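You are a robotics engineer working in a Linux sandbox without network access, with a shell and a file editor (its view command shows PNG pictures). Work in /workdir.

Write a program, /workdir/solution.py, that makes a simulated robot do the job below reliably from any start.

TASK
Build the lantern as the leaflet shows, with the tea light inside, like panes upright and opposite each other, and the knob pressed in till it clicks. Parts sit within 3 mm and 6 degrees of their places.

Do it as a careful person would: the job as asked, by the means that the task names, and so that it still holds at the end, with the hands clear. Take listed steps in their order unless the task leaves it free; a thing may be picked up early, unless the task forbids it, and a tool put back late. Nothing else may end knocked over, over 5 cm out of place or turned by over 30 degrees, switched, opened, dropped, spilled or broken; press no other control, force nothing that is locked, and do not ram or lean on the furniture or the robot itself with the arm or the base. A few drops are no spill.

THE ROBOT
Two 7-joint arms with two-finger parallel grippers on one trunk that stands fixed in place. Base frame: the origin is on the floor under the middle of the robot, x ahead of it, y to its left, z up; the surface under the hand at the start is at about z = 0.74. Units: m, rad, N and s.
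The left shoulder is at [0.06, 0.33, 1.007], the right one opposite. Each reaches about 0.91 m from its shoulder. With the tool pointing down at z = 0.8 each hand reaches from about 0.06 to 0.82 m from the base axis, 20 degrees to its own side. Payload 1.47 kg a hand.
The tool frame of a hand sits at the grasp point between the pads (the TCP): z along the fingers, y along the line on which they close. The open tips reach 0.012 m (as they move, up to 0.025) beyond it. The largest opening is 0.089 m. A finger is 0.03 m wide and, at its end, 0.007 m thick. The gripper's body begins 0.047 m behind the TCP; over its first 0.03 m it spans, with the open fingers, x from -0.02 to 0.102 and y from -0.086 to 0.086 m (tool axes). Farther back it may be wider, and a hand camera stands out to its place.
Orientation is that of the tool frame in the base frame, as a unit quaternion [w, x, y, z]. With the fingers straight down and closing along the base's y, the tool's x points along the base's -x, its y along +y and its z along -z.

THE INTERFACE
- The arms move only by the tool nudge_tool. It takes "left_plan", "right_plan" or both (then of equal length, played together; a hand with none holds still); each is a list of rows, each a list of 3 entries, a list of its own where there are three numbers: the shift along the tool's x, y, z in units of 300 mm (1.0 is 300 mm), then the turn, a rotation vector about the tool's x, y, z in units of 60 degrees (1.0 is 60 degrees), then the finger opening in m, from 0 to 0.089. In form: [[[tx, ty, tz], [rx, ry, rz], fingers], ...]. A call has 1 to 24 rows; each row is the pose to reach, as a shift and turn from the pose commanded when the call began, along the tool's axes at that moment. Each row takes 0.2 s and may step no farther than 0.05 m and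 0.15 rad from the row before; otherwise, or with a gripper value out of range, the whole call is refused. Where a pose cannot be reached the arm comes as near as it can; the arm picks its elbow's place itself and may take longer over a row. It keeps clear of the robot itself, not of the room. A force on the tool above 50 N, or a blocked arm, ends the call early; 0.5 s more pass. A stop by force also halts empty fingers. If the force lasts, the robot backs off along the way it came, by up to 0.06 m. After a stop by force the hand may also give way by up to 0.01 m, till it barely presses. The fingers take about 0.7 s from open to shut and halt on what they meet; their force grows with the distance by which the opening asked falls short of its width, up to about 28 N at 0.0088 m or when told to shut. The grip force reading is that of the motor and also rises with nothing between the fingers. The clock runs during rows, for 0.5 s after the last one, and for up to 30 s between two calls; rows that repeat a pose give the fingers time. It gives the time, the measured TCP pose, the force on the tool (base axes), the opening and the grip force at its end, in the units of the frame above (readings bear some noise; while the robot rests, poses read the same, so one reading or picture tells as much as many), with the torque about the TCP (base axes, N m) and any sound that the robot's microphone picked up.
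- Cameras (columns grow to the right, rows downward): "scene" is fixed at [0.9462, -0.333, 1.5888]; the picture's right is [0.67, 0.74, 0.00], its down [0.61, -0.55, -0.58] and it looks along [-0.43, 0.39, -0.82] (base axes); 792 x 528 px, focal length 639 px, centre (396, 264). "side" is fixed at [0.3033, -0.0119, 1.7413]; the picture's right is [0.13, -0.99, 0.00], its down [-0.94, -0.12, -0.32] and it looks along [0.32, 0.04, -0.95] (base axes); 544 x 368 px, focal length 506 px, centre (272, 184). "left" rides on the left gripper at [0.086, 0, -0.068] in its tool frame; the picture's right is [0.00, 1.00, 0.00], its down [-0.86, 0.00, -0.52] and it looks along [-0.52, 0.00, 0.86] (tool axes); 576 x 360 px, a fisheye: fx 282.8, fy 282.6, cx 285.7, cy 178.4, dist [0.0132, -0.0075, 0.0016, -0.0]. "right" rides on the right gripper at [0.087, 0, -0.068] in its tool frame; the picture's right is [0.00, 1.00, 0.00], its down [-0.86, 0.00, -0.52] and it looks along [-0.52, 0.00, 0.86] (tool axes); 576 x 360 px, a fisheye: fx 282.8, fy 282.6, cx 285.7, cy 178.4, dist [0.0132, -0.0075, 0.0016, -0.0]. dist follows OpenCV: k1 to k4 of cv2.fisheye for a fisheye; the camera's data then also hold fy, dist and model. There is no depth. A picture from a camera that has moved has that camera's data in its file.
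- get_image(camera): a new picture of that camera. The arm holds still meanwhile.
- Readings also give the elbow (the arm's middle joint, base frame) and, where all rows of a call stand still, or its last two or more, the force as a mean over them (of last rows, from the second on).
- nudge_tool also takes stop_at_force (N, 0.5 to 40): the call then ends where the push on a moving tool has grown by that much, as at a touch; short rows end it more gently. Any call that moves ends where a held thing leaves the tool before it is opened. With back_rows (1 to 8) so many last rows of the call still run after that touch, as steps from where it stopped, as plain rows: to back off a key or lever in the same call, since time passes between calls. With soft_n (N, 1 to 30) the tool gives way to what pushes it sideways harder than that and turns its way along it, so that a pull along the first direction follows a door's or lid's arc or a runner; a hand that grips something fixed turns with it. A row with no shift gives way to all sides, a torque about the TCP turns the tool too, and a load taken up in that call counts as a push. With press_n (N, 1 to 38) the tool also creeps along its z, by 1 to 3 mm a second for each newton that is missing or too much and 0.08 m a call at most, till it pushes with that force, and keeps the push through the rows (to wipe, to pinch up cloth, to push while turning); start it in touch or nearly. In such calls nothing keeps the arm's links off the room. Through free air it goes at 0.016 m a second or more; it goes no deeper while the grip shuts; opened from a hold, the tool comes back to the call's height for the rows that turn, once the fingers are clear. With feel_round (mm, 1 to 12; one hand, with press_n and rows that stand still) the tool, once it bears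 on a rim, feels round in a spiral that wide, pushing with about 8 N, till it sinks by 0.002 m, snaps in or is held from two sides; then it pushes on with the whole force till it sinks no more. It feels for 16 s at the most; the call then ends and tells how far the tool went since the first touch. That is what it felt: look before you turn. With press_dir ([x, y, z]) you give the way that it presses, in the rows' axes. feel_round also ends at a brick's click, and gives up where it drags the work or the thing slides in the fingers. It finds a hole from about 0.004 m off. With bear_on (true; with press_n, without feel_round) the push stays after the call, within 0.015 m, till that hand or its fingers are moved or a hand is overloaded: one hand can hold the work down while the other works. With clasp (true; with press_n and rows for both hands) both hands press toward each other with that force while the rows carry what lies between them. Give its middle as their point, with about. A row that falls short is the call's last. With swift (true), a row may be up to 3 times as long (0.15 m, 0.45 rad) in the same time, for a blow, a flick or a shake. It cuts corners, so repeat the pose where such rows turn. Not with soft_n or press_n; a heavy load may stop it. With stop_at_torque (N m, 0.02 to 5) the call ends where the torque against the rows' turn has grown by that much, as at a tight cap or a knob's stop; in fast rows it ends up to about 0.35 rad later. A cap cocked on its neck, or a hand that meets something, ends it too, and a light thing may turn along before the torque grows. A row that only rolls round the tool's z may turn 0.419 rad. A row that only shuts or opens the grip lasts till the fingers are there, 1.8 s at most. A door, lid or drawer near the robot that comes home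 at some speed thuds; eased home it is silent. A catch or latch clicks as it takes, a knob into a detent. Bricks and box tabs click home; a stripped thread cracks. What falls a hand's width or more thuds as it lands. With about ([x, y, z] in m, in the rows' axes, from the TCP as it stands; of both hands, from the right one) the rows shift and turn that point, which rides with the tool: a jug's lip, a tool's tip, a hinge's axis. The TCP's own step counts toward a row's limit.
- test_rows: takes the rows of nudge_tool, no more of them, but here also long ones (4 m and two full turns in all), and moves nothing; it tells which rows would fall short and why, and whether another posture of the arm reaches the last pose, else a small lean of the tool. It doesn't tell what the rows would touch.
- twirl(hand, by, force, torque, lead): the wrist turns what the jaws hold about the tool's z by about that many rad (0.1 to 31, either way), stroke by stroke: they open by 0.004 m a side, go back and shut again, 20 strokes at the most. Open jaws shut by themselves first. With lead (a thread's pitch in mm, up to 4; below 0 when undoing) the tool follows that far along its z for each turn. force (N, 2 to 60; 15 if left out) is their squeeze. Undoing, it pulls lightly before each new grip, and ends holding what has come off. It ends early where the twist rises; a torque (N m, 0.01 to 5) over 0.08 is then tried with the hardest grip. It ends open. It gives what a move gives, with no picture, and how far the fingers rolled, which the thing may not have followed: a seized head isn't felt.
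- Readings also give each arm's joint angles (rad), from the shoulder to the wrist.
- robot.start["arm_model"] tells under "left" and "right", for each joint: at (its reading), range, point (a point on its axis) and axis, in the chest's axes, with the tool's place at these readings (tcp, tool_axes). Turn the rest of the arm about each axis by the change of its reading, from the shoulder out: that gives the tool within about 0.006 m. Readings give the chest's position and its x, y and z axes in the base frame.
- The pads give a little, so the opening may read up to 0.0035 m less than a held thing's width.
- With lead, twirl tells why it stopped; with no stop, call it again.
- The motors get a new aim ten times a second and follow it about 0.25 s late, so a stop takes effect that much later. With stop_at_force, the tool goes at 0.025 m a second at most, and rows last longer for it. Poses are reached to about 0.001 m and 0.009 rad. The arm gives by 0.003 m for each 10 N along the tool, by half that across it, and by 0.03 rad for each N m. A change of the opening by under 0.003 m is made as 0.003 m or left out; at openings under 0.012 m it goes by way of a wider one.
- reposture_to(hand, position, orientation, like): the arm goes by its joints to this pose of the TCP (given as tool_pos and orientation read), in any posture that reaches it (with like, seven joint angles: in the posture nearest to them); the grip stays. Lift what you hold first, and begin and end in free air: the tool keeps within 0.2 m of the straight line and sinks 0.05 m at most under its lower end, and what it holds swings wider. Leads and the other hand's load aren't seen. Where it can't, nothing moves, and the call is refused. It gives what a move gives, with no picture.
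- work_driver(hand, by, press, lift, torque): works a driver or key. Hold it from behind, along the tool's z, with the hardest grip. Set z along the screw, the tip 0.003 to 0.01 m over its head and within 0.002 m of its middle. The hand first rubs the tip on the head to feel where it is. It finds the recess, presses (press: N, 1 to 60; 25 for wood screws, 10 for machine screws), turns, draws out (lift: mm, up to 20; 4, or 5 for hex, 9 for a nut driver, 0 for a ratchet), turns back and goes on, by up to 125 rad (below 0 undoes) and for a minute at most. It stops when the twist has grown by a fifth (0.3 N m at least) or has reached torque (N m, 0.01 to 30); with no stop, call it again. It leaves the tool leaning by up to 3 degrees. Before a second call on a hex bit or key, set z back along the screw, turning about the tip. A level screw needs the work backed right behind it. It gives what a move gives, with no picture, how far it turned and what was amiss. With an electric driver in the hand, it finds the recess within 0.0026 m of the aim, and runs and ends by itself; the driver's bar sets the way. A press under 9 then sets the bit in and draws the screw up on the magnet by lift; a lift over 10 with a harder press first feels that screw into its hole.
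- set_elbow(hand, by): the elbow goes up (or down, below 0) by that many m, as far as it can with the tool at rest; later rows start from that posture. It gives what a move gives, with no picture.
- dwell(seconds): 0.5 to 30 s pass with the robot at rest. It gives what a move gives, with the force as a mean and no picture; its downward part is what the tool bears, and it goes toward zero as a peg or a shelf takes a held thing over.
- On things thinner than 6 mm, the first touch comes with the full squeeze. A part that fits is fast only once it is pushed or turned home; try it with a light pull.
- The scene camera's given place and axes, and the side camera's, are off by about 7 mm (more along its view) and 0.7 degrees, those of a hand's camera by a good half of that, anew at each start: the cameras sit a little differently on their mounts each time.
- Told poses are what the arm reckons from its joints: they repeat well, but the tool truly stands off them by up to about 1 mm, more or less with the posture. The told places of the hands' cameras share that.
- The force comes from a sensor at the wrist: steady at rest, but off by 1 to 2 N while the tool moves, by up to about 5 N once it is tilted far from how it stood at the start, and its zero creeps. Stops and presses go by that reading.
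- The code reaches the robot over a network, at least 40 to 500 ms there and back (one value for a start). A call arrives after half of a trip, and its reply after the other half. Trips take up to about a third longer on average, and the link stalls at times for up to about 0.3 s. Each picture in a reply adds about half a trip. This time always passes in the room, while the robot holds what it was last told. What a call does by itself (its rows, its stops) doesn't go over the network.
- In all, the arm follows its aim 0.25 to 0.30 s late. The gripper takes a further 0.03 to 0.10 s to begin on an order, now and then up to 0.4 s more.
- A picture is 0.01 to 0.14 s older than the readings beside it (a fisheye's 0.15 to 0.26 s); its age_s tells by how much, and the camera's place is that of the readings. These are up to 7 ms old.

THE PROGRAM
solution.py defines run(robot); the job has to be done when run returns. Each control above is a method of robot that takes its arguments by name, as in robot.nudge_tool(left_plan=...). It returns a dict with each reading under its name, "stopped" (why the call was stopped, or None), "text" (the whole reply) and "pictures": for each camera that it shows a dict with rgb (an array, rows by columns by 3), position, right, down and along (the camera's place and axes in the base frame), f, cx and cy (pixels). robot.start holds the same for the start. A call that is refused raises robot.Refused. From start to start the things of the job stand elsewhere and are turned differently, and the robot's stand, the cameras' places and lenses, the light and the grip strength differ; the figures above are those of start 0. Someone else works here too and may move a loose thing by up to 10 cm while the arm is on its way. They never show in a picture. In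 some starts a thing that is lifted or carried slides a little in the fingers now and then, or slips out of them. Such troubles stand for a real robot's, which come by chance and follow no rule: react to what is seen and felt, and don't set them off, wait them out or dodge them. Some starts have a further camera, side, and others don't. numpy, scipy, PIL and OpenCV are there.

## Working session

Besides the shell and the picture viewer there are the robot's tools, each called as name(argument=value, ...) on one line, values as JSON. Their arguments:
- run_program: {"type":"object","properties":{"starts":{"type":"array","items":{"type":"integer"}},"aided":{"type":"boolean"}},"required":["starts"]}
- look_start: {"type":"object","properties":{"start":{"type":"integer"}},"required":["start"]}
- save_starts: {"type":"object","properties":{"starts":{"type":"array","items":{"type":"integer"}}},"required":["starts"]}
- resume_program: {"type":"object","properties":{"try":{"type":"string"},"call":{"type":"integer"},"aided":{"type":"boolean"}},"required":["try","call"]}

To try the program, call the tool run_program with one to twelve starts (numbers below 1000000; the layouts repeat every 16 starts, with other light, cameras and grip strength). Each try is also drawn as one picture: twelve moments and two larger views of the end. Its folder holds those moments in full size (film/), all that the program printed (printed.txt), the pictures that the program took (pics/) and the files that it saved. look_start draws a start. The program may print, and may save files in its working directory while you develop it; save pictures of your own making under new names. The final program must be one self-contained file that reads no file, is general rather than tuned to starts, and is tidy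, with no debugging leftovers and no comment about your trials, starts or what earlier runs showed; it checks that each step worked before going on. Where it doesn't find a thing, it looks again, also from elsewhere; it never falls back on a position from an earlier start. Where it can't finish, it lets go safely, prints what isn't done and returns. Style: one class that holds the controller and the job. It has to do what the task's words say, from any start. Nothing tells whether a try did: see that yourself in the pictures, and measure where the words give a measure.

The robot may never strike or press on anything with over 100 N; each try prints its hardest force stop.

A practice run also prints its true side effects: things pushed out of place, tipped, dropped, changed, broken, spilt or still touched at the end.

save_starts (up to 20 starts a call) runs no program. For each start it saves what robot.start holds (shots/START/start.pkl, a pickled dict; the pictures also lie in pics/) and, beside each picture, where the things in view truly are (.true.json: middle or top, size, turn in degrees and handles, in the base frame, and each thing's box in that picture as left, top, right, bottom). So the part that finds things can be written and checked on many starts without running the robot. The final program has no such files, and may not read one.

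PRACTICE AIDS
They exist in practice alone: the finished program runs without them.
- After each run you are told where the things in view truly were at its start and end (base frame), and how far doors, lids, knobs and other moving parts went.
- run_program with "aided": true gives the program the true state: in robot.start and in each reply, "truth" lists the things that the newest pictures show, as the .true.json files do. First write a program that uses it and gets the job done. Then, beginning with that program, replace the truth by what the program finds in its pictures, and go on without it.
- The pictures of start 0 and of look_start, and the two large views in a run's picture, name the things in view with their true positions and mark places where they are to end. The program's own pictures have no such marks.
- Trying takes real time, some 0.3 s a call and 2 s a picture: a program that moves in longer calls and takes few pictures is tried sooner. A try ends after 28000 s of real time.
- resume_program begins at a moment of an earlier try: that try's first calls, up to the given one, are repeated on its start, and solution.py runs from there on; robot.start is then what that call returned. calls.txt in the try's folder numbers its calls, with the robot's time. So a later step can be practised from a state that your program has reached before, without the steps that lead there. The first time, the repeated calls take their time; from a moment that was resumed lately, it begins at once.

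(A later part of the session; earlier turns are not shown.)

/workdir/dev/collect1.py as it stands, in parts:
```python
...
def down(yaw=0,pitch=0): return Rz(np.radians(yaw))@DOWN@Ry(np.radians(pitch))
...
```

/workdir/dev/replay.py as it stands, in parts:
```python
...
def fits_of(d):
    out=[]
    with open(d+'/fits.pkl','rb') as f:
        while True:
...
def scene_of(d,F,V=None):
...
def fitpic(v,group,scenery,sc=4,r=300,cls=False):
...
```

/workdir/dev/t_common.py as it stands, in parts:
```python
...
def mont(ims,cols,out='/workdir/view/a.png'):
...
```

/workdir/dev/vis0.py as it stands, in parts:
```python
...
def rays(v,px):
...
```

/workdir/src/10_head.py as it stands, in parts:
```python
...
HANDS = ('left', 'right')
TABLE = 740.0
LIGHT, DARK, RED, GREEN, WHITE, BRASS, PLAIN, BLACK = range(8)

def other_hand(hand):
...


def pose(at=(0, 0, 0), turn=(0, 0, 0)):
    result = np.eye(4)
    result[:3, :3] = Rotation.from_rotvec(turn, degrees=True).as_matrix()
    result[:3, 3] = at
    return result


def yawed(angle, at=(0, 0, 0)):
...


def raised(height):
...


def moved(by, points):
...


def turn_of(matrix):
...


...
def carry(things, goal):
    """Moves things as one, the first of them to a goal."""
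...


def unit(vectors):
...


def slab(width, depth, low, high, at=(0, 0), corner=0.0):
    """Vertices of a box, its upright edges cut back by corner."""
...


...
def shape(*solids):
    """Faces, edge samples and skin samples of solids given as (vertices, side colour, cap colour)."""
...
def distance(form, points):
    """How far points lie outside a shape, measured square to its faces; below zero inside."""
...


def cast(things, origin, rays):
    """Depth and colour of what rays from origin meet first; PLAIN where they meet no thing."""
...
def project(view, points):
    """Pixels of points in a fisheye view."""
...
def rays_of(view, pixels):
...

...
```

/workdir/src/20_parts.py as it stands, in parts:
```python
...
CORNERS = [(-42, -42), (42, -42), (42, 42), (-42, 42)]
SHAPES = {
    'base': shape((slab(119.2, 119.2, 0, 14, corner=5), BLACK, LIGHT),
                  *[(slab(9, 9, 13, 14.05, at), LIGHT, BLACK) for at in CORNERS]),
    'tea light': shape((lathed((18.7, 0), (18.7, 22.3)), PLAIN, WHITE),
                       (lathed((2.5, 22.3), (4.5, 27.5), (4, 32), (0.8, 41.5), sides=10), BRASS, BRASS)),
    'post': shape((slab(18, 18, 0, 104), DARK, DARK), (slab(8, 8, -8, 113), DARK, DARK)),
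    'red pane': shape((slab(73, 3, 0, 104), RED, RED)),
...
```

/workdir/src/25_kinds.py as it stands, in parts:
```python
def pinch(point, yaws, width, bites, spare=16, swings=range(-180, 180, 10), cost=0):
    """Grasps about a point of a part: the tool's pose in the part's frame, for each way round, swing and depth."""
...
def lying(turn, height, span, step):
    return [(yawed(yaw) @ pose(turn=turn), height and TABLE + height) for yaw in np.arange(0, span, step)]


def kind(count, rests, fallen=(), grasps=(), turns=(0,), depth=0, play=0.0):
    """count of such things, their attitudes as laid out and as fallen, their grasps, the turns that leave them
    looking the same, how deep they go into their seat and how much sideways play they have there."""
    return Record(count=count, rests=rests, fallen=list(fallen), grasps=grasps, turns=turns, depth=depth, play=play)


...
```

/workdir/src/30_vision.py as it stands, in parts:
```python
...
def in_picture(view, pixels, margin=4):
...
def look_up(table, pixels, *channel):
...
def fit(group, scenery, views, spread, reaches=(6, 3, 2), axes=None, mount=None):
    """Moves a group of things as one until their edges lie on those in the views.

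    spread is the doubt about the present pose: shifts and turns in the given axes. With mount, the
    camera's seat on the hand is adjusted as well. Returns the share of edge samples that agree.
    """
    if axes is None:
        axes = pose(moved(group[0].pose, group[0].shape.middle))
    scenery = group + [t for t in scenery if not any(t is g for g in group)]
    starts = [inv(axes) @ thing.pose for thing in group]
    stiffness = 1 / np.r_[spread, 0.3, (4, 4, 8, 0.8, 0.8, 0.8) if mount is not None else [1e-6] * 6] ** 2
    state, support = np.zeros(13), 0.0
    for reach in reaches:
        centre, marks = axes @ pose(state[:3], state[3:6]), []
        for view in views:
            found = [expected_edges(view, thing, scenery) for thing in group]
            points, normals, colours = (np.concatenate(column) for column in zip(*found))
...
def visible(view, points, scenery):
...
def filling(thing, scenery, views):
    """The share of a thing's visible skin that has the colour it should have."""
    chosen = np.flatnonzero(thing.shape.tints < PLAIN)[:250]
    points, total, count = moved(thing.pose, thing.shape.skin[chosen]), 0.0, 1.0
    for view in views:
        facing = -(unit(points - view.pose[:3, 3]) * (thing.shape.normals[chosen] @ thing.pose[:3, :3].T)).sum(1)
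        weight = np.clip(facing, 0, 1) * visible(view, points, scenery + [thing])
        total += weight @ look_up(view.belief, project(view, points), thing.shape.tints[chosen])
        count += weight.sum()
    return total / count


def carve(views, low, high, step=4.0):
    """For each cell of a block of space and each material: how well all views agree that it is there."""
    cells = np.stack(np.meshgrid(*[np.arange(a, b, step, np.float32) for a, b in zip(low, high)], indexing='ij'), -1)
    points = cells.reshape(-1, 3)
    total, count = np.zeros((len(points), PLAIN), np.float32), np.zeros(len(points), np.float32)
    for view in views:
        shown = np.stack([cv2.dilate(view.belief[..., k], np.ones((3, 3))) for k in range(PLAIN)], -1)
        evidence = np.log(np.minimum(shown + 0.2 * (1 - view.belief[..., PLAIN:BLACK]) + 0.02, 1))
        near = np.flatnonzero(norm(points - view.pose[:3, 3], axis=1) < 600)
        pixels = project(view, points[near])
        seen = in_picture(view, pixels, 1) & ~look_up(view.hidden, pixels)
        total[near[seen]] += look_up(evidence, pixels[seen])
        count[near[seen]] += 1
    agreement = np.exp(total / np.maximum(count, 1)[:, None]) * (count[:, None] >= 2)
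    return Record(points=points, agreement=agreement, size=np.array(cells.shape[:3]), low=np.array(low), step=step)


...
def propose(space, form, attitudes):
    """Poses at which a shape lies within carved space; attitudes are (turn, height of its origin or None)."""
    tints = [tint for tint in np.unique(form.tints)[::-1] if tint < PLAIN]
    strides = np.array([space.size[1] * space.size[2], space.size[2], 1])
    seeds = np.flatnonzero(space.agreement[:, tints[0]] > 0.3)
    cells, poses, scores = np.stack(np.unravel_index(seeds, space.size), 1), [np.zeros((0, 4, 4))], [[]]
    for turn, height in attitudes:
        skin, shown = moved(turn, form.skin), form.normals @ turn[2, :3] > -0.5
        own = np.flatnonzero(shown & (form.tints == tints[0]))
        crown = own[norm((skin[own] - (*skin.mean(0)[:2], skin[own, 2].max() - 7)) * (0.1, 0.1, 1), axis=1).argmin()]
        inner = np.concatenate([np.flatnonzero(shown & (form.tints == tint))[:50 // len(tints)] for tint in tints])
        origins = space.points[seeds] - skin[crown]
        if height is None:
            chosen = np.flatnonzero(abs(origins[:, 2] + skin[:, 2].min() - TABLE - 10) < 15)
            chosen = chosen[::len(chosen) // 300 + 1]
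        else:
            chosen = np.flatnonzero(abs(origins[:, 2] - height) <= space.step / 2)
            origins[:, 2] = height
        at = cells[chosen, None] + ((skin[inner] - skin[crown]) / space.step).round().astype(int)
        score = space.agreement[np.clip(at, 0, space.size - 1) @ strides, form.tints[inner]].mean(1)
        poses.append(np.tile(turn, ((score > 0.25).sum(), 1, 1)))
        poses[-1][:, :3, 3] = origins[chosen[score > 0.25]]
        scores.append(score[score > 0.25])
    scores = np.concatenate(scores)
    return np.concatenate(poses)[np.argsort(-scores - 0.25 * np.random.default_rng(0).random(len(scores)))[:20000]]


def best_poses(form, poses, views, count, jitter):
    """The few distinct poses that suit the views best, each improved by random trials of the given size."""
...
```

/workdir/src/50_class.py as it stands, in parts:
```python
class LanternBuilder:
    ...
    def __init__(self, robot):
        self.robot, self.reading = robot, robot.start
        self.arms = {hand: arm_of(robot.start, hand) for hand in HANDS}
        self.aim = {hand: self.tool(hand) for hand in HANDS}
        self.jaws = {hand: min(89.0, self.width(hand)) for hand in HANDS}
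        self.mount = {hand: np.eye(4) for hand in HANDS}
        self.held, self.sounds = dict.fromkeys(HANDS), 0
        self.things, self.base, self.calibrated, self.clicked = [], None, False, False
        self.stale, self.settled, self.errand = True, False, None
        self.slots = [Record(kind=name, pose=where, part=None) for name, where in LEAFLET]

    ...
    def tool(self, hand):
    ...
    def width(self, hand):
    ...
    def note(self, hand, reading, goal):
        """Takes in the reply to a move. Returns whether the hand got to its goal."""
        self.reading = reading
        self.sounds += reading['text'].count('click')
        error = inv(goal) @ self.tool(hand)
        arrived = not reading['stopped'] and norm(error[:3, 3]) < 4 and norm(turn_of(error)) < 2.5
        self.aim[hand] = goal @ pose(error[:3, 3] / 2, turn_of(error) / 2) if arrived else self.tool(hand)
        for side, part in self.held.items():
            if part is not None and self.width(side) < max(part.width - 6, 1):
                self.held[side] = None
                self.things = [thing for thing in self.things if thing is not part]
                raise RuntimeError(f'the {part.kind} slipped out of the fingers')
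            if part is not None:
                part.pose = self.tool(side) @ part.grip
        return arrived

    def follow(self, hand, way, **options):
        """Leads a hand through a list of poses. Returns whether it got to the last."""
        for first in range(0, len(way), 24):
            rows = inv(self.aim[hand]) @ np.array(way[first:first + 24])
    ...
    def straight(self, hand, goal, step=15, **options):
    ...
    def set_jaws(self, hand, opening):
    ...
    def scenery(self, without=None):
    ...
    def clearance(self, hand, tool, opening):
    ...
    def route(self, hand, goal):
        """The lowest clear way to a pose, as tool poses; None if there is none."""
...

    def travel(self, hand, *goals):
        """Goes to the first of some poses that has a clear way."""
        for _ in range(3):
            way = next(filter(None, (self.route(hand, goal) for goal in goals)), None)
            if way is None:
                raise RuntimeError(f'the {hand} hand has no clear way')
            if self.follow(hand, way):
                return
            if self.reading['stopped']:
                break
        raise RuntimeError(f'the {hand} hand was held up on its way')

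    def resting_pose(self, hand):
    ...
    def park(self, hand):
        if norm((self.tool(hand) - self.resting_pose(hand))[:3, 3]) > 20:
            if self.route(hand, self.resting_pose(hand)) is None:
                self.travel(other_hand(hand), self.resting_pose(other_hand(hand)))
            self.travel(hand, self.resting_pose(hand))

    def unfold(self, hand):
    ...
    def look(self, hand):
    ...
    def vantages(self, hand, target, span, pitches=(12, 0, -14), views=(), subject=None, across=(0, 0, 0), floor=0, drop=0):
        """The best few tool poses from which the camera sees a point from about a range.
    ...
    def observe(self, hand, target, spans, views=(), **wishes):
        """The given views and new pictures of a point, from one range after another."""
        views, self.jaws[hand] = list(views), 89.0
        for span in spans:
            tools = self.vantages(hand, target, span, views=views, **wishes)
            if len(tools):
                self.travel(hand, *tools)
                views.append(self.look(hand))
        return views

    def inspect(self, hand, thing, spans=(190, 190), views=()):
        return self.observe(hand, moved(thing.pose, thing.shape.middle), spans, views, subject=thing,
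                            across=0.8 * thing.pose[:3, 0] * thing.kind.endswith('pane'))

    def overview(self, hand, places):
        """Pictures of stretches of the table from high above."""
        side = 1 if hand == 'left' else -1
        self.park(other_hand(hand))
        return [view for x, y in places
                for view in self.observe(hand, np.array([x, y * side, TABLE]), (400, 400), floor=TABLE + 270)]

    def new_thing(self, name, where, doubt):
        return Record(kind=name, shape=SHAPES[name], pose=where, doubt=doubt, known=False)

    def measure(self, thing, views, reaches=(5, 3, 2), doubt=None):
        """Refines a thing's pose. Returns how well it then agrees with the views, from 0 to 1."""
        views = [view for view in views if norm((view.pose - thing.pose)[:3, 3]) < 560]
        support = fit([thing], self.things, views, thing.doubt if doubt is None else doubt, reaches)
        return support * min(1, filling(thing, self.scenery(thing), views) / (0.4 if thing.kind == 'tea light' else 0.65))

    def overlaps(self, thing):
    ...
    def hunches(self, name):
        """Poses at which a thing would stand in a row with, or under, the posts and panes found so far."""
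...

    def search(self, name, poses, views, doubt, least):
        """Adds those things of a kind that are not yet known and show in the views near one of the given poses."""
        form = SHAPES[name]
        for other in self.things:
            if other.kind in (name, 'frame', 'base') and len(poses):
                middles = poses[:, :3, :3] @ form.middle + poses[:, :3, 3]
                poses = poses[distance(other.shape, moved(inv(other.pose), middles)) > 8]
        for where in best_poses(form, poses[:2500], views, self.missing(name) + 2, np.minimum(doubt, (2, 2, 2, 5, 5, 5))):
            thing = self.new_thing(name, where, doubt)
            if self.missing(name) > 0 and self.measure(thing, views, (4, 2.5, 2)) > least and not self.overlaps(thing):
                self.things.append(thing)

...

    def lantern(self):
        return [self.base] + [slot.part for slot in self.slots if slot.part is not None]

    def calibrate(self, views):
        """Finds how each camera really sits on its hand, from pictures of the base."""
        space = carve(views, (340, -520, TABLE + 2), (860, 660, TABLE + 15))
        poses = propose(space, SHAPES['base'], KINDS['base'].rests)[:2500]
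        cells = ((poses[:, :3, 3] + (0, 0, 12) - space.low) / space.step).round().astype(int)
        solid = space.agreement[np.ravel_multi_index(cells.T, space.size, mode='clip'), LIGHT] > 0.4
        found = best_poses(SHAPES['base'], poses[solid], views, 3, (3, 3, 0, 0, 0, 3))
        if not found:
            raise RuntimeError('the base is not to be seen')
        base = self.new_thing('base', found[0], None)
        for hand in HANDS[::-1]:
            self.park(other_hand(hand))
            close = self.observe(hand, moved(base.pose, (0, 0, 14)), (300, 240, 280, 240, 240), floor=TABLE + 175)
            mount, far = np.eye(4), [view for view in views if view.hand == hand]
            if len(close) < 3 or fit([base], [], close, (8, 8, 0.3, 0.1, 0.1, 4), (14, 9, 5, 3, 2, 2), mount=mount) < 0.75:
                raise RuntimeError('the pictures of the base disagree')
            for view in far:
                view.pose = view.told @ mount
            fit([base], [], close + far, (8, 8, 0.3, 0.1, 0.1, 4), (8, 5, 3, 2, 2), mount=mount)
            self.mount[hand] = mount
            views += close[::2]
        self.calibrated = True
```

```bash
cd /workdir && cat > dev/t8.py <<'E'
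from replay import *
ims=[]
for run in ('017_start37','017_start48'):
    d='runs/'+run
    F=[f for f in fits_of(d) if f['kinds']==['tea light'] and f['spread'][2]==5][0]
    g,sc,vs=scene_of(d,F); g[0].pose=F['after'][0]
    for v in vs: ims+= [fitpic(v,g,sc,3,160),fitpic(v,g,sc,3,160,True)]
mont(ims,4)
E
python dev/t8.py
```

```text
(no output)
```

View /workdir/view/a.png

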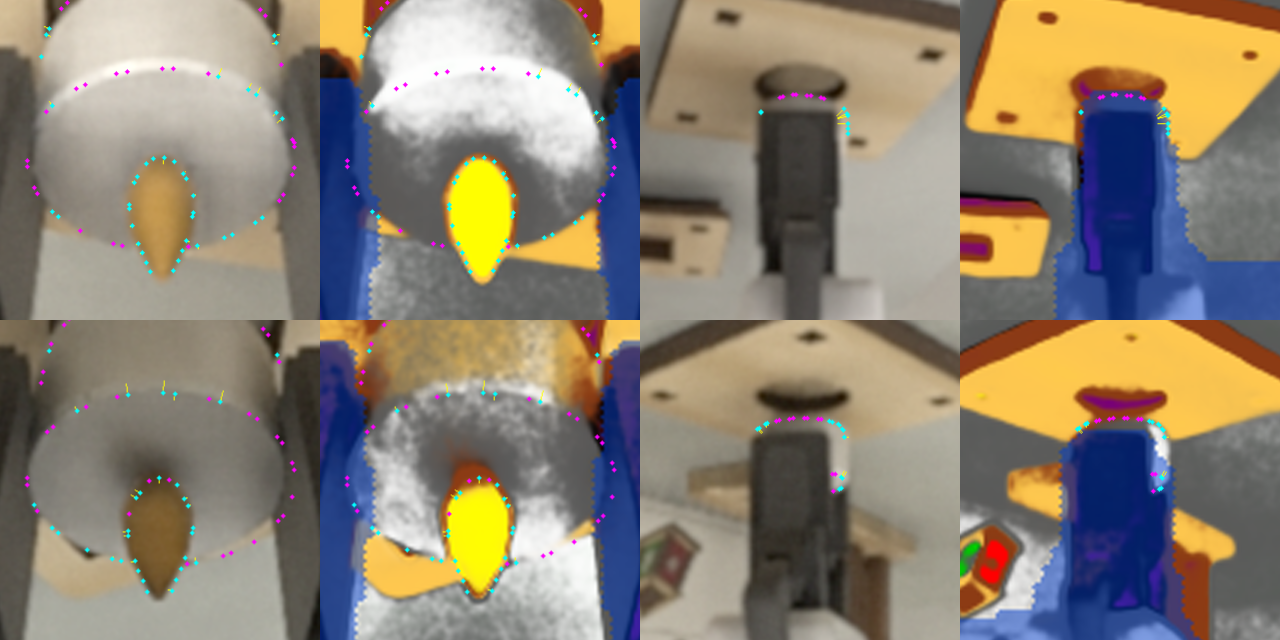

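```bash
cd /workdir && cp -r src /tmp/src_before_recovery && grep -h "heard" runs/017_*/log.txt | sed 's/.*heard/heard/' | sort | uniq -c; grep -A8 "> take.*pane" runs/017_start48/log.txt | grep -o "n=3 {} .*w=[0-9.]*" | head -4; python - <<'E'
import re
def sub(p,pairs):
    s=open(p).read()
    for a,b in pairs:
        assert s.count(a)==1,(p,a,s.count(a))
        s=s.replace(a,b)
    open(p,'w').write(s)
sub('src/20_parts.py',[("slab(18, 18, 0, 104)","slab(18, 18, 0, 105)")])
s=open('src/25_kinds.py').read()
a=s.index("def kind(")
s=s[:a]+'''def kind(count, rests, fallen=(), grasps=(), turns=(0,), flip=None, depth=0, play=0.0, shorts=(0,)):
    """Describes things of which there are count.

    rests and fallen are their attitudes as laid out and as they may come to lie. The turns about the upright,
    and the flip, leave a part looking the same. It goes into its seat by depth, has some sideways play there,
    and is let go one of the shorts above it.
    """
    return Record(count=count, rests=rests, fallen=list(fallen), grasps=grasps, turns=turns,
                  flips=[np.eye(4)] + [flip] * (flip is not None), depth=depth, play=play, shorts=shorts)


def turned_over(height, axis):
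    return raised(height) @ pose(turn=180 * unit(np.array(axis, float)))


def rim_grasps(offset, height, *details):
    """Grasps across any one side of a square ring."""
    return [Record(**{**vars(grasp), 'tool': yawed(turn) @ grasp.tool})
            for turn in QUARTERS for grasp in pinch((0, offset, height), (0, 180), *details, (-10, 0, 10))]


UPRIGHT, QUARTERS, ALL_ROUND = (0, 0, 0), range(0, 360, 90), range(0, 360, 15)
PANE = kind(2, lying(UPRIGHT, 5, 180, 4), lying((90, 0, 0), 1.5, 360, 4),
            pinch((0, 0, 90), (0, 180), 3, (18, 10), 20) + pinch((0, 0, 86), (90, 270), 73, (6, 1.2), 7, cost=40),
            (0, 180), depth=113, play=0.6, shorts=(22, 50))
KINDS = {
    'frame': kind(1, lying(UPRIGHT, 14, 90, 5), lying(UPRIGHT, 0, 90, 5), rim_grasps(43.45, 3.5, 32, (2.6, 0), 14),
                  QUARTERS, turned_over(7, (1, 0, 0)), depth=8, play=1.6),
    'base': kind(1, lying(UPRIGHT, 0, 90, 5), (), rim_grasps(36.6, 10, 46.5, (2.5, 0), 7), QUARTERS),
    'post': kind(4, lying(UPRIGHT, 16, 90, 15), lying((0, 90, 0), 9, 180, 4),
                 pinch((0, 0, 95), QUARTERS, 18, (20, 12, 7, 2, -3)) + pinch((0, 0, 109), QUARTERS, 8, (3,), cost=90),
                 flip=turned_over(105, (1, 1, 0)), depth=8, play=1.0),
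    'red pane': PANE,
    'green pane': PANE,
    'roof': kind(1, lying(UPRIGHT, 6, 90, 8), lying((180, 0, 0), 34, 90, 8) + lying((129, 0, 0), 31.7, 360, 8),
                 pinch((0, 0, 26), QUARTERS, 26, (6.5, 3, 0), 20) + pinch((0, 0, 3), QUARTERS, 71.6, (3, -8), 14, cost=90),
                 QUARTERS, depth=6, play=1.4),
    'tea light': kind(1, lying(UPRIGHT, 0, 1, 1), lying((0, 90, 0), 19, 360, 15) + lying((0, 136, 0), 29.4, 360, 15),
                      pinch((0, 0, 14), ALL_ROUND, 38, (4, 0), 18, range(-180, 180, 15)), ALL_ROUND, depth=9, play=1.6),
    'knob': kind(1, lying((0, 79, 0), 5.4, 360, 12), lying((180, 0, 0), 24, 1, 1),
                 pinch((0, 0, 19), range(0, 360, 30), 18, (7.5, 5), 14), ALL_ROUND, depth=6, play=1.0),
    'post block': kind(1, lying(UPRIGHT, 0, 180, 3)),
    'pane block': kind(1, lying(UPRIGHT, 0, 180, 4)),
    'frame rest': kind(1, ()),
}
TUMBLED = [(pose(turn=turn), None) for turn in Rotation.random(1500, 0).as_rotvec(degrees=True)]
# The leaflet's steps: each part and its place on the base. A post's grooves face its own x and y.
LEAFLET = [('tea light', raised(5)),
           *[('post', yawed(90 * k, (*at, 14))) for k, at in enumerate(CORNERS)],
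           *[('red pane', yawed(0, (0, y, 14))) for y in (-42, 42)],
           *[('green pane', yawed(90, (x, 0, 14))) for x in (-42, 42)],
           ('frame', raised(119)), ('roof', raised(126)), ('knob', raised(160))]
# Where a part is tried if it does not go in, in units of its play.
TRIALS = [(0, 0), (0, 0), (0, 1), (0, -1), (1, 0), (-1, 0), (1, 1), (-1, -1), (1, -1), (-1, 1)]


'''
s=s.replace("height and TABLE + height","TABLE + height")
open('src/25_kinds.py','w').write(s)

sub('src/30_vision.py',[
('''    """The share of a thing's visible skin that has the colour it should have."""
    chosen = np.flatnonzero(thing.shape.tints < PLAIN)[:250]
    points, total, count = moved(thing.pose, thing.shape.skin[chosen]), 0.0, 1.0
''','''    """The share of a thing's visible skin that has the colour it should have, and how much skin shows per view."""
    chosen = np.flatnonzero(thing.shape.tints < PLAIN)[:250]
    points, total, count = moved(thing.pose, thing.shape.skin[chosen]), 0.0, 1.0
'''),
("    return total / count\n\n\ndef carve(views, low, high, step=4.0):\n    \"\"\"For each cell of a block of space and each material: how well all views agree that it is there.\"\"\"\n    cells = np.stack(np.meshgrid(*[np.arange(a, b, step, np.float32) for a, b in zip(low, high)], indexing='ij'), -1)\n",
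 "    return total / count, count / len(chosen)\n\n\ndef carve(views, known, height, step=4.0):\n    \"\"\"For each material and each cell over the table that the known things don't hide: how well all views agree on it.\"\"\"\n    low, high = (340, -560, TABLE + 2), (860, 660, TABLE + height)\n    cells = np.stack(np.meshgrid(*[np.arange(a, b, step, np.float32) for a, b in zip(low, high)], indexing='ij'), -1)\n"),
('''        near = np.flatnonzero(norm(points - view.pose[:3, 3], axis=1) < 600)
        pixels = project(view, points[near])
        seen = in_picture(view, pixels, 1) & ~look_up(view.hidden, pixels)
''','''        rays = rays_of(view, 3.0 * np.stack(np.indices(view.hidden[::3, ::3].shape)[::-1], -1))
        depth = ndimage.minimum_filter(cast(known, view.pose[:3, 3], rays.reshape(-1, 3))[0].reshape(rays.shape[:2]), 2)
        ranges = norm(points - view.pose[:3, 3], axis=1)
        near = np.flatnonzero(ranges < 600)
        pixels = project(view, points[near])
        seen = in_picture(view, pixels, 1) & ~look_up(view.hidden, pixels) & (ranges[near] < look_up(depth, pixels / 3))
'''),
('''            chosen = np.flatnonzero(abs(origins[:, 2] + skin[:, 2].min() - TABLE - 10) < 15)
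            chosen = chosen[::len(chosen) // 300 + 1]
''','''            chosen = np.flatnonzero(origins[:, 2] + skin[:, 2].min() > TABLE - 5)
            chosen = chosen[::len(chosen) * len(attitudes) // 600000 + 1]
'''),
("and how much skin shows per view.","and how much of its skin shows in all."),
])
s=open('src/30_vision.py').read()
s=s.rstrip('\n')+'''


def upside_down(pane, scenery, views):
    """Whether a pane's motif points down. Star and tree are both open beside their foot and solid beside their tip."""
    marks = []
    for height in (36, 68):
        points = moved(pane.pose, [(x, 0, z) for x in (-10.5, -9.5, 9.5, 10.5) for z in (height - 0.7, height + 0.7)])
        marks.append(sum(np.mean(visible(view, points, scenery) * (look_up(view.belief, project(view, points), pane.shape.tints[0]) - 0.5))
                         * abs(unit(view.pose[:3, 3] - points[0]) @ pane.pose[:3, 1]) for view in views))
    return marks[0] > marks[1] + 0.15


'''
open('src/30_vision.py','w').write(s)

sub('src/50_class.py',[
('''        self.held, self.sounds = dict.fromkeys(HANDS), 0
        self.things, self.base, self.calibrated, self.clicked = [], None, False, False
        self.stale, self.settled, self.errand = True, False, None
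''','''        self.held, self.errand = dict.fromkeys(HANDS), None
        self.things, self.base, self.focus = [], None, None
        self.calibrated = self.surveyed = self.settled = self.clicked = False
'''),
("        self.sounds += reading['text'].count('click')\n","        self.clicked |= 'snap' in reading['text'] or 'click' in reading['text']\n"),
('''            if part is not None and self.width(side) < max(part.width - 6, 1):
                self.held[side] = None
                self.things = [thing for thing in self.things if thing is not part]
                raise RuntimeError(f'the {part.kind} slipped out of the fingers')
            if part is not None:
                part.pose = self.tool(side) @ part.grip
''','''            if part is not None:
                part.pose = self.tool(side) @ part.grip
                self.focus = part.pose[:2, 3]
                if self.width(side) < max(part.width - 6, part.width / 3):
                    self.held[side], self.things = None, self.scenery(part)
                    raise RuntimeError(f'the {part.kind} slipped out of the fingers')
'''),
('''    def travel(self, hand, *goals):
        """Goes to the first of some poses that has a clear way."""
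        for _ in range(3):
            way = next(filter(None, (self.route(hand, goal) for goal in goals)), None)
            if way is None:
                raise RuntimeError(f'the {hand} hand has no clear way')
            if self.follow(hand, way):
                return
            if self.reading['stopped']:
                break
        raise RuntimeError(f'the {hand} hand was held up on its way')
''','''    def reach(self, hand, goals):
        """Goes to the first of some poses that has a clear way. Returns whether it got to one."""
        for _ in range(3):
            way = next(filter(None, (self.route(hand, goal) for goal in goals)), None)
            if way is None or self.follow(hand, way):
                return way is not None
            if self.reading['stopped']:
                raise RuntimeError(f'the {hand} hand was held up on its way')
        return False

    def travel(self, hand, goal):
        if not self.reach(hand, [goal]):
            raise RuntimeError(f'the {hand} hand has no clear way')
'''),
('''        if norm((self.tool(hand) - self.resting_pose(hand))[:3, 3]) > 20:
            if self.route(hand, self.resting_pose(hand)) is None:
                self.travel(other_hand(hand), self.resting_pose(other_hand(hand)))
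            self.travel(hand, self.resting_pose(hand))
''','''        """Takes an empty hand out of the way; if the other one bars its way, that goes first."""
        for side in (hand, other_hand(hand), hand):
            if self.held[hand] is None and self.held[side] is None and not self.parked(hand):
                self.reach(side, [self.resting_pose(side)])

    def parked(self, hand):
        return norm((self.tool(hand) - self.resting_pose(hand))[:3, 3]) < 20

    def withdraw(self):
        """Frees the empty hands from whatever they are close to, and parks them."""
        for hand in HANDS:
            if self.held[hand] is None and self.clearance(hand, self.tool(hand), self.width(hand)) < 12:
                self.set_jaws(hand, min(89, self.width(hand) + 8))
                self.straight(hand, raised(10) @ self.aim[hand] @ raised(-40), 8)
        for hand in HANDS:
            self.park(hand)
'''),
('''            tools = self.vantages(hand, target, span, views=views, **wishes)
            if len(tools):
                self.travel(hand, *tools)
                views.append(self.look(hand))
''','''            if self.reach(hand, self.vantages(hand, target, span, views=views, **wishes)):
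                views.append(self.look(hand))
'''),
('''        return self.observe(hand, moved(thing.pose, thing.shape.middle), spans, views, subject=thing,
                            across=0.8 * thing.pose[:3, 0] * thing.kind.endswith('pane'))

    def overview(self, hand, places):
        """Pictures of stretches of the table from high above."""
        side = 1 if hand == 'left' else -1
        self.park(other_hand(hand))
        return [view for x, y in places
                for view in self.observe(hand, np.array([x, y * side, TABLE]), (400, 400), floor=TABLE + 270)]

    def new_thing(self, name, where, doubt):
        return Record(kind=name, shape=SHAPES[name], pose=where, doubt=doubt, known=False)
''','''        across = thing.pose[:3, :3] @ (0.8 * thing.kind.endswith('pane'), 0, 0.8 * (thing.kind == 'post'))
        return self.observe(hand, moved(thing.pose, thing.shape.middle), spans, views, subject=thing, across=across)

    def stretch(self, hand, point):
        return norm(point[..., :2] - self.arms[hand].points[0, :2], axis=-1)

    def free_hand(self, point):
        """The empty hand that is nearest to a point, with the other one out of its way."""
        hand = min(HANDS, key=lambda side: (self.held[side] is not None, self.stretch(side, point)))
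        self.park(other_hand(hand))
        return hand

    def overview(self, places, spans):
        """Pictures of places on the table from high above."""
        targets = [np.array([x, y, TABLE]) for x, y in places]
        return [view for at in targets for view in self.observe(self.free_hand(at), at, spans, floor=TABLE + min(spans) - 130)]

    def new_thing(self, name, where, doubt):
        return Record(kind=name, shape=SHAPES[name], pose=where, doubt=doubt)
'''),
("filling(thing, self.scenery(thing), views) / (0.4","filling(thing, self.scenery(thing), views)[0] / (0.4"),
('''        space = carve(views, (340, -520, TABLE + 2), (860, 660, TABLE + 15))
''','''        space = carve(views, [], 15)
'''),
])
s=open('src/50_class.py').read()
a=s.index("    def search(self"); b=s.index("    def lantern(self)")
s=s[:a]+'''    def search(self, name, families, views, least):
        """Adds those things of a kind that show in the views. Each family holds likely poses and the doubt about them."""
        form, found = SHAPES[name], []
        for poses, doubt in families:
            for other in self.things:
                if other.kind in (name, 'frame', 'base') and len(poses):
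                    middles = moved(inv(other.pose), poses[:, :3, :3] @ form.middle + poses[:, :3, 3])
                    poses = poses[distance(other.shape, middles) > (8 if other.kind == name or doubt is not ANY_WAY else 0)]
            for where in best_poses(form, poses[:2500], views, self.missing(name) + 2, np.minimum(doubt, (2, 2, 2, 5, 5, 5))):
                thing = self.new_thing(name, where, doubt)
                found.append((self.measure(thing, views, (4, 2.5, 2)) - 0.06 * (doubt is ANY_WAY), thing))
        for agreement, thing in sorted(found, key=lambda entry: -entry[0]):
            if self.missing(name) > 0 and agreement > least and not self.overlaps(thing):
                self.things.append(thing)

    def missing(self, name):
        return KINDS[name].count - sum(thing.kind == name for thing in self.things)

    def wanted(self):
        return [name for name, spec in KINDS.items() if spec.rests and self.missing(name) > 0]

    def take_stock(self, views):
        """Searches for all things that are not known: as they were laid out and, after a mishap, in any attitude."""
        known = list(self.things)
        space = carve(views, known, 200 if known else 132)
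        for least in (0.3, 0.36, 0.45):
            for name in self.wanted():
                spec, lean = KINDS[name], 2 if name.endswith(' pane') or name == 'knob' else 0.3
                doubt = (3, 3, 0.5, lean, lean, 8)
                self.search(name, [(self.hunches(name), doubt)], views, least)
                if self.missing(name) > 0:
                    anyhow = [spec.fallen, [(turn, None) for turn, _ in spec.rests + spec.fallen], TUMBLED] * bool(known and spec.fallen)
                    self.search(name, [(propose(space, SHAPES[name], spec.rests), doubt)]
                                + [(propose(space, SHAPES[name], attitudes), ANY_WAY) for attitudes in anyhow], views, least)
            for thing in [thing for thing in self.things if not among(thing, known)][::-1]:
                if self.measure(thing, views, (4, 2.5, 2)) < 0.45:
                    self.things = self.scenery(thing)
        for frame in self.loose('frame'):
            if frame.doubt is not ANY_WAY and not among(frame, known):
                self.things = [thing for thing in self.things if thing.kind != 'frame rest']
                self.things.append(self.new_thing('frame rest', raised(-14) @ frame.pose, None))

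    def loose(self, name):
        return [thing for thing in self.things if thing.kind == name and not among(thing, self.lantern()[1:])]

    def confirm_loose(self, views):
        """Forgets the loose things that should show in the views and don't."""
        for thing in [thing for thing in self.things if thing.doubt and not among(thing, self.lantern() + list(self.held.values()))]:
            trial, others = Record(**vars(thing)), self.scenery(thing)
            if filling(thing, others, [view for view in views if norm((view.pose - thing.pose)[:3, 3]) < 480])[1] > 0.4:
                self.things = others
                if self.measure(trial, views) > 0.4:
                    self.things.append(thing)
                    thing.pose = thing.pose if norm((trial.pose - thing.pose)[:3, 3]) < 2 else trial.pose

    def find_lantern(self, views):
        """Measures the lantern anew; if it has been moved, finds its base and takes the parts on it along."""
        group, before = self.lantern(), self.base.pose
        shown = filling(self.base, self.things, views)[1]
        if shown < 0.1 or fit(group, self.things, views, (3, 3, 0.3, 0.1, 0.1, 3)) > 0.45:
            return
        self.things = [thing for thing in self.things if not among(thing, group)]
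        poses = propose(carve(views, self.things, 15), SHAPES['base'], KINDS['base'].rests)
        found = [before]
        for where in best_poses(SHAPES['base'], poses[norm((poses - before)[:, :3, 3], axis=1) < 140][:2500], views, 3, (3, 3, 0, 0, 0, 3)):
            found.append(min((where @ yawed(turn) for turn in QUARTERS), key=lambda trial: norm(turn_of(inv(before) @ trial))))
        self.things, marks = self.things + group, []
        for where in found:
            carry(group, where)
            marks.append((fit(group, self.things, views, (3, 3, 0.3, 0.1, 0.1, 3)), self.base.pose))
        carry(group, max(marks, key=lambda mark: mark[0])[1])

    def survey(self):
        """Brings the list of things up to date: looks where it last worked, then over ever more of the table."""
        self.withdraw()
        sweeps = [([(x + self.dice.uniform(-15, 15), y) for y in (450, 250, 50, -300, -100)], (400, 400)) for x in (600, 440, 730)]
        views = []
        for places, spans in [([self.focus], (400, 330, 330, 330, 400))] * (self.focus is not None) + sweeps:
            views = views[-14:] + self.overview(places, spans)
            if not self.calibrated:
                self.calibrate(views)
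            if self.base is not None:
                self.find_lantern(views)
                self.confirm_lantern(views)
            self.confirm_loose(views)
            self.take_stock(views)
            self.base = next((thing for thing in self.things if thing.kind == 'base'), None)
            if not self.wanted():
                break
        if self.base is None:
            raise RuntimeError('the base is not to be seen')
        self.surveyed = True

'''+s[b:]
s=s.replace("self.held, self.errand = dict.fromkeys(HANDS), None","self.held, self.errand, self.dice = dict.fromkeys(HANDS), None, np.random.default_rng(0)")
open('src/50_class.py','w').write(s)
sub('src/10_head.py',[('''def pose(at=''','''def among(thing, things):
    return any(thing is other for other in things)


def pose(at='''),
("LIGHT, DARK,","ANY_WAY = (3, 3, 3, 8, 8, 8)\nLIGHT, DARK,")])
sub('src/30_vision.py',[("[t for t in scenery if not any(t is g for g in group)]","[thing for thing in scenery if not among(thing, group)]")])
E
```

```text
      1 heard: snap']
n=3 {} p=[ 654.4 -144.3  841.3] w=2.8
n=3 {} p=[639.5 -96.9 840.5] w=2.8
n=3 {} p=[ 669.8 -192.   841.2] w=2.8
n=3 {} p=[ 682.9 -238.   841. ] w=2.8
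```

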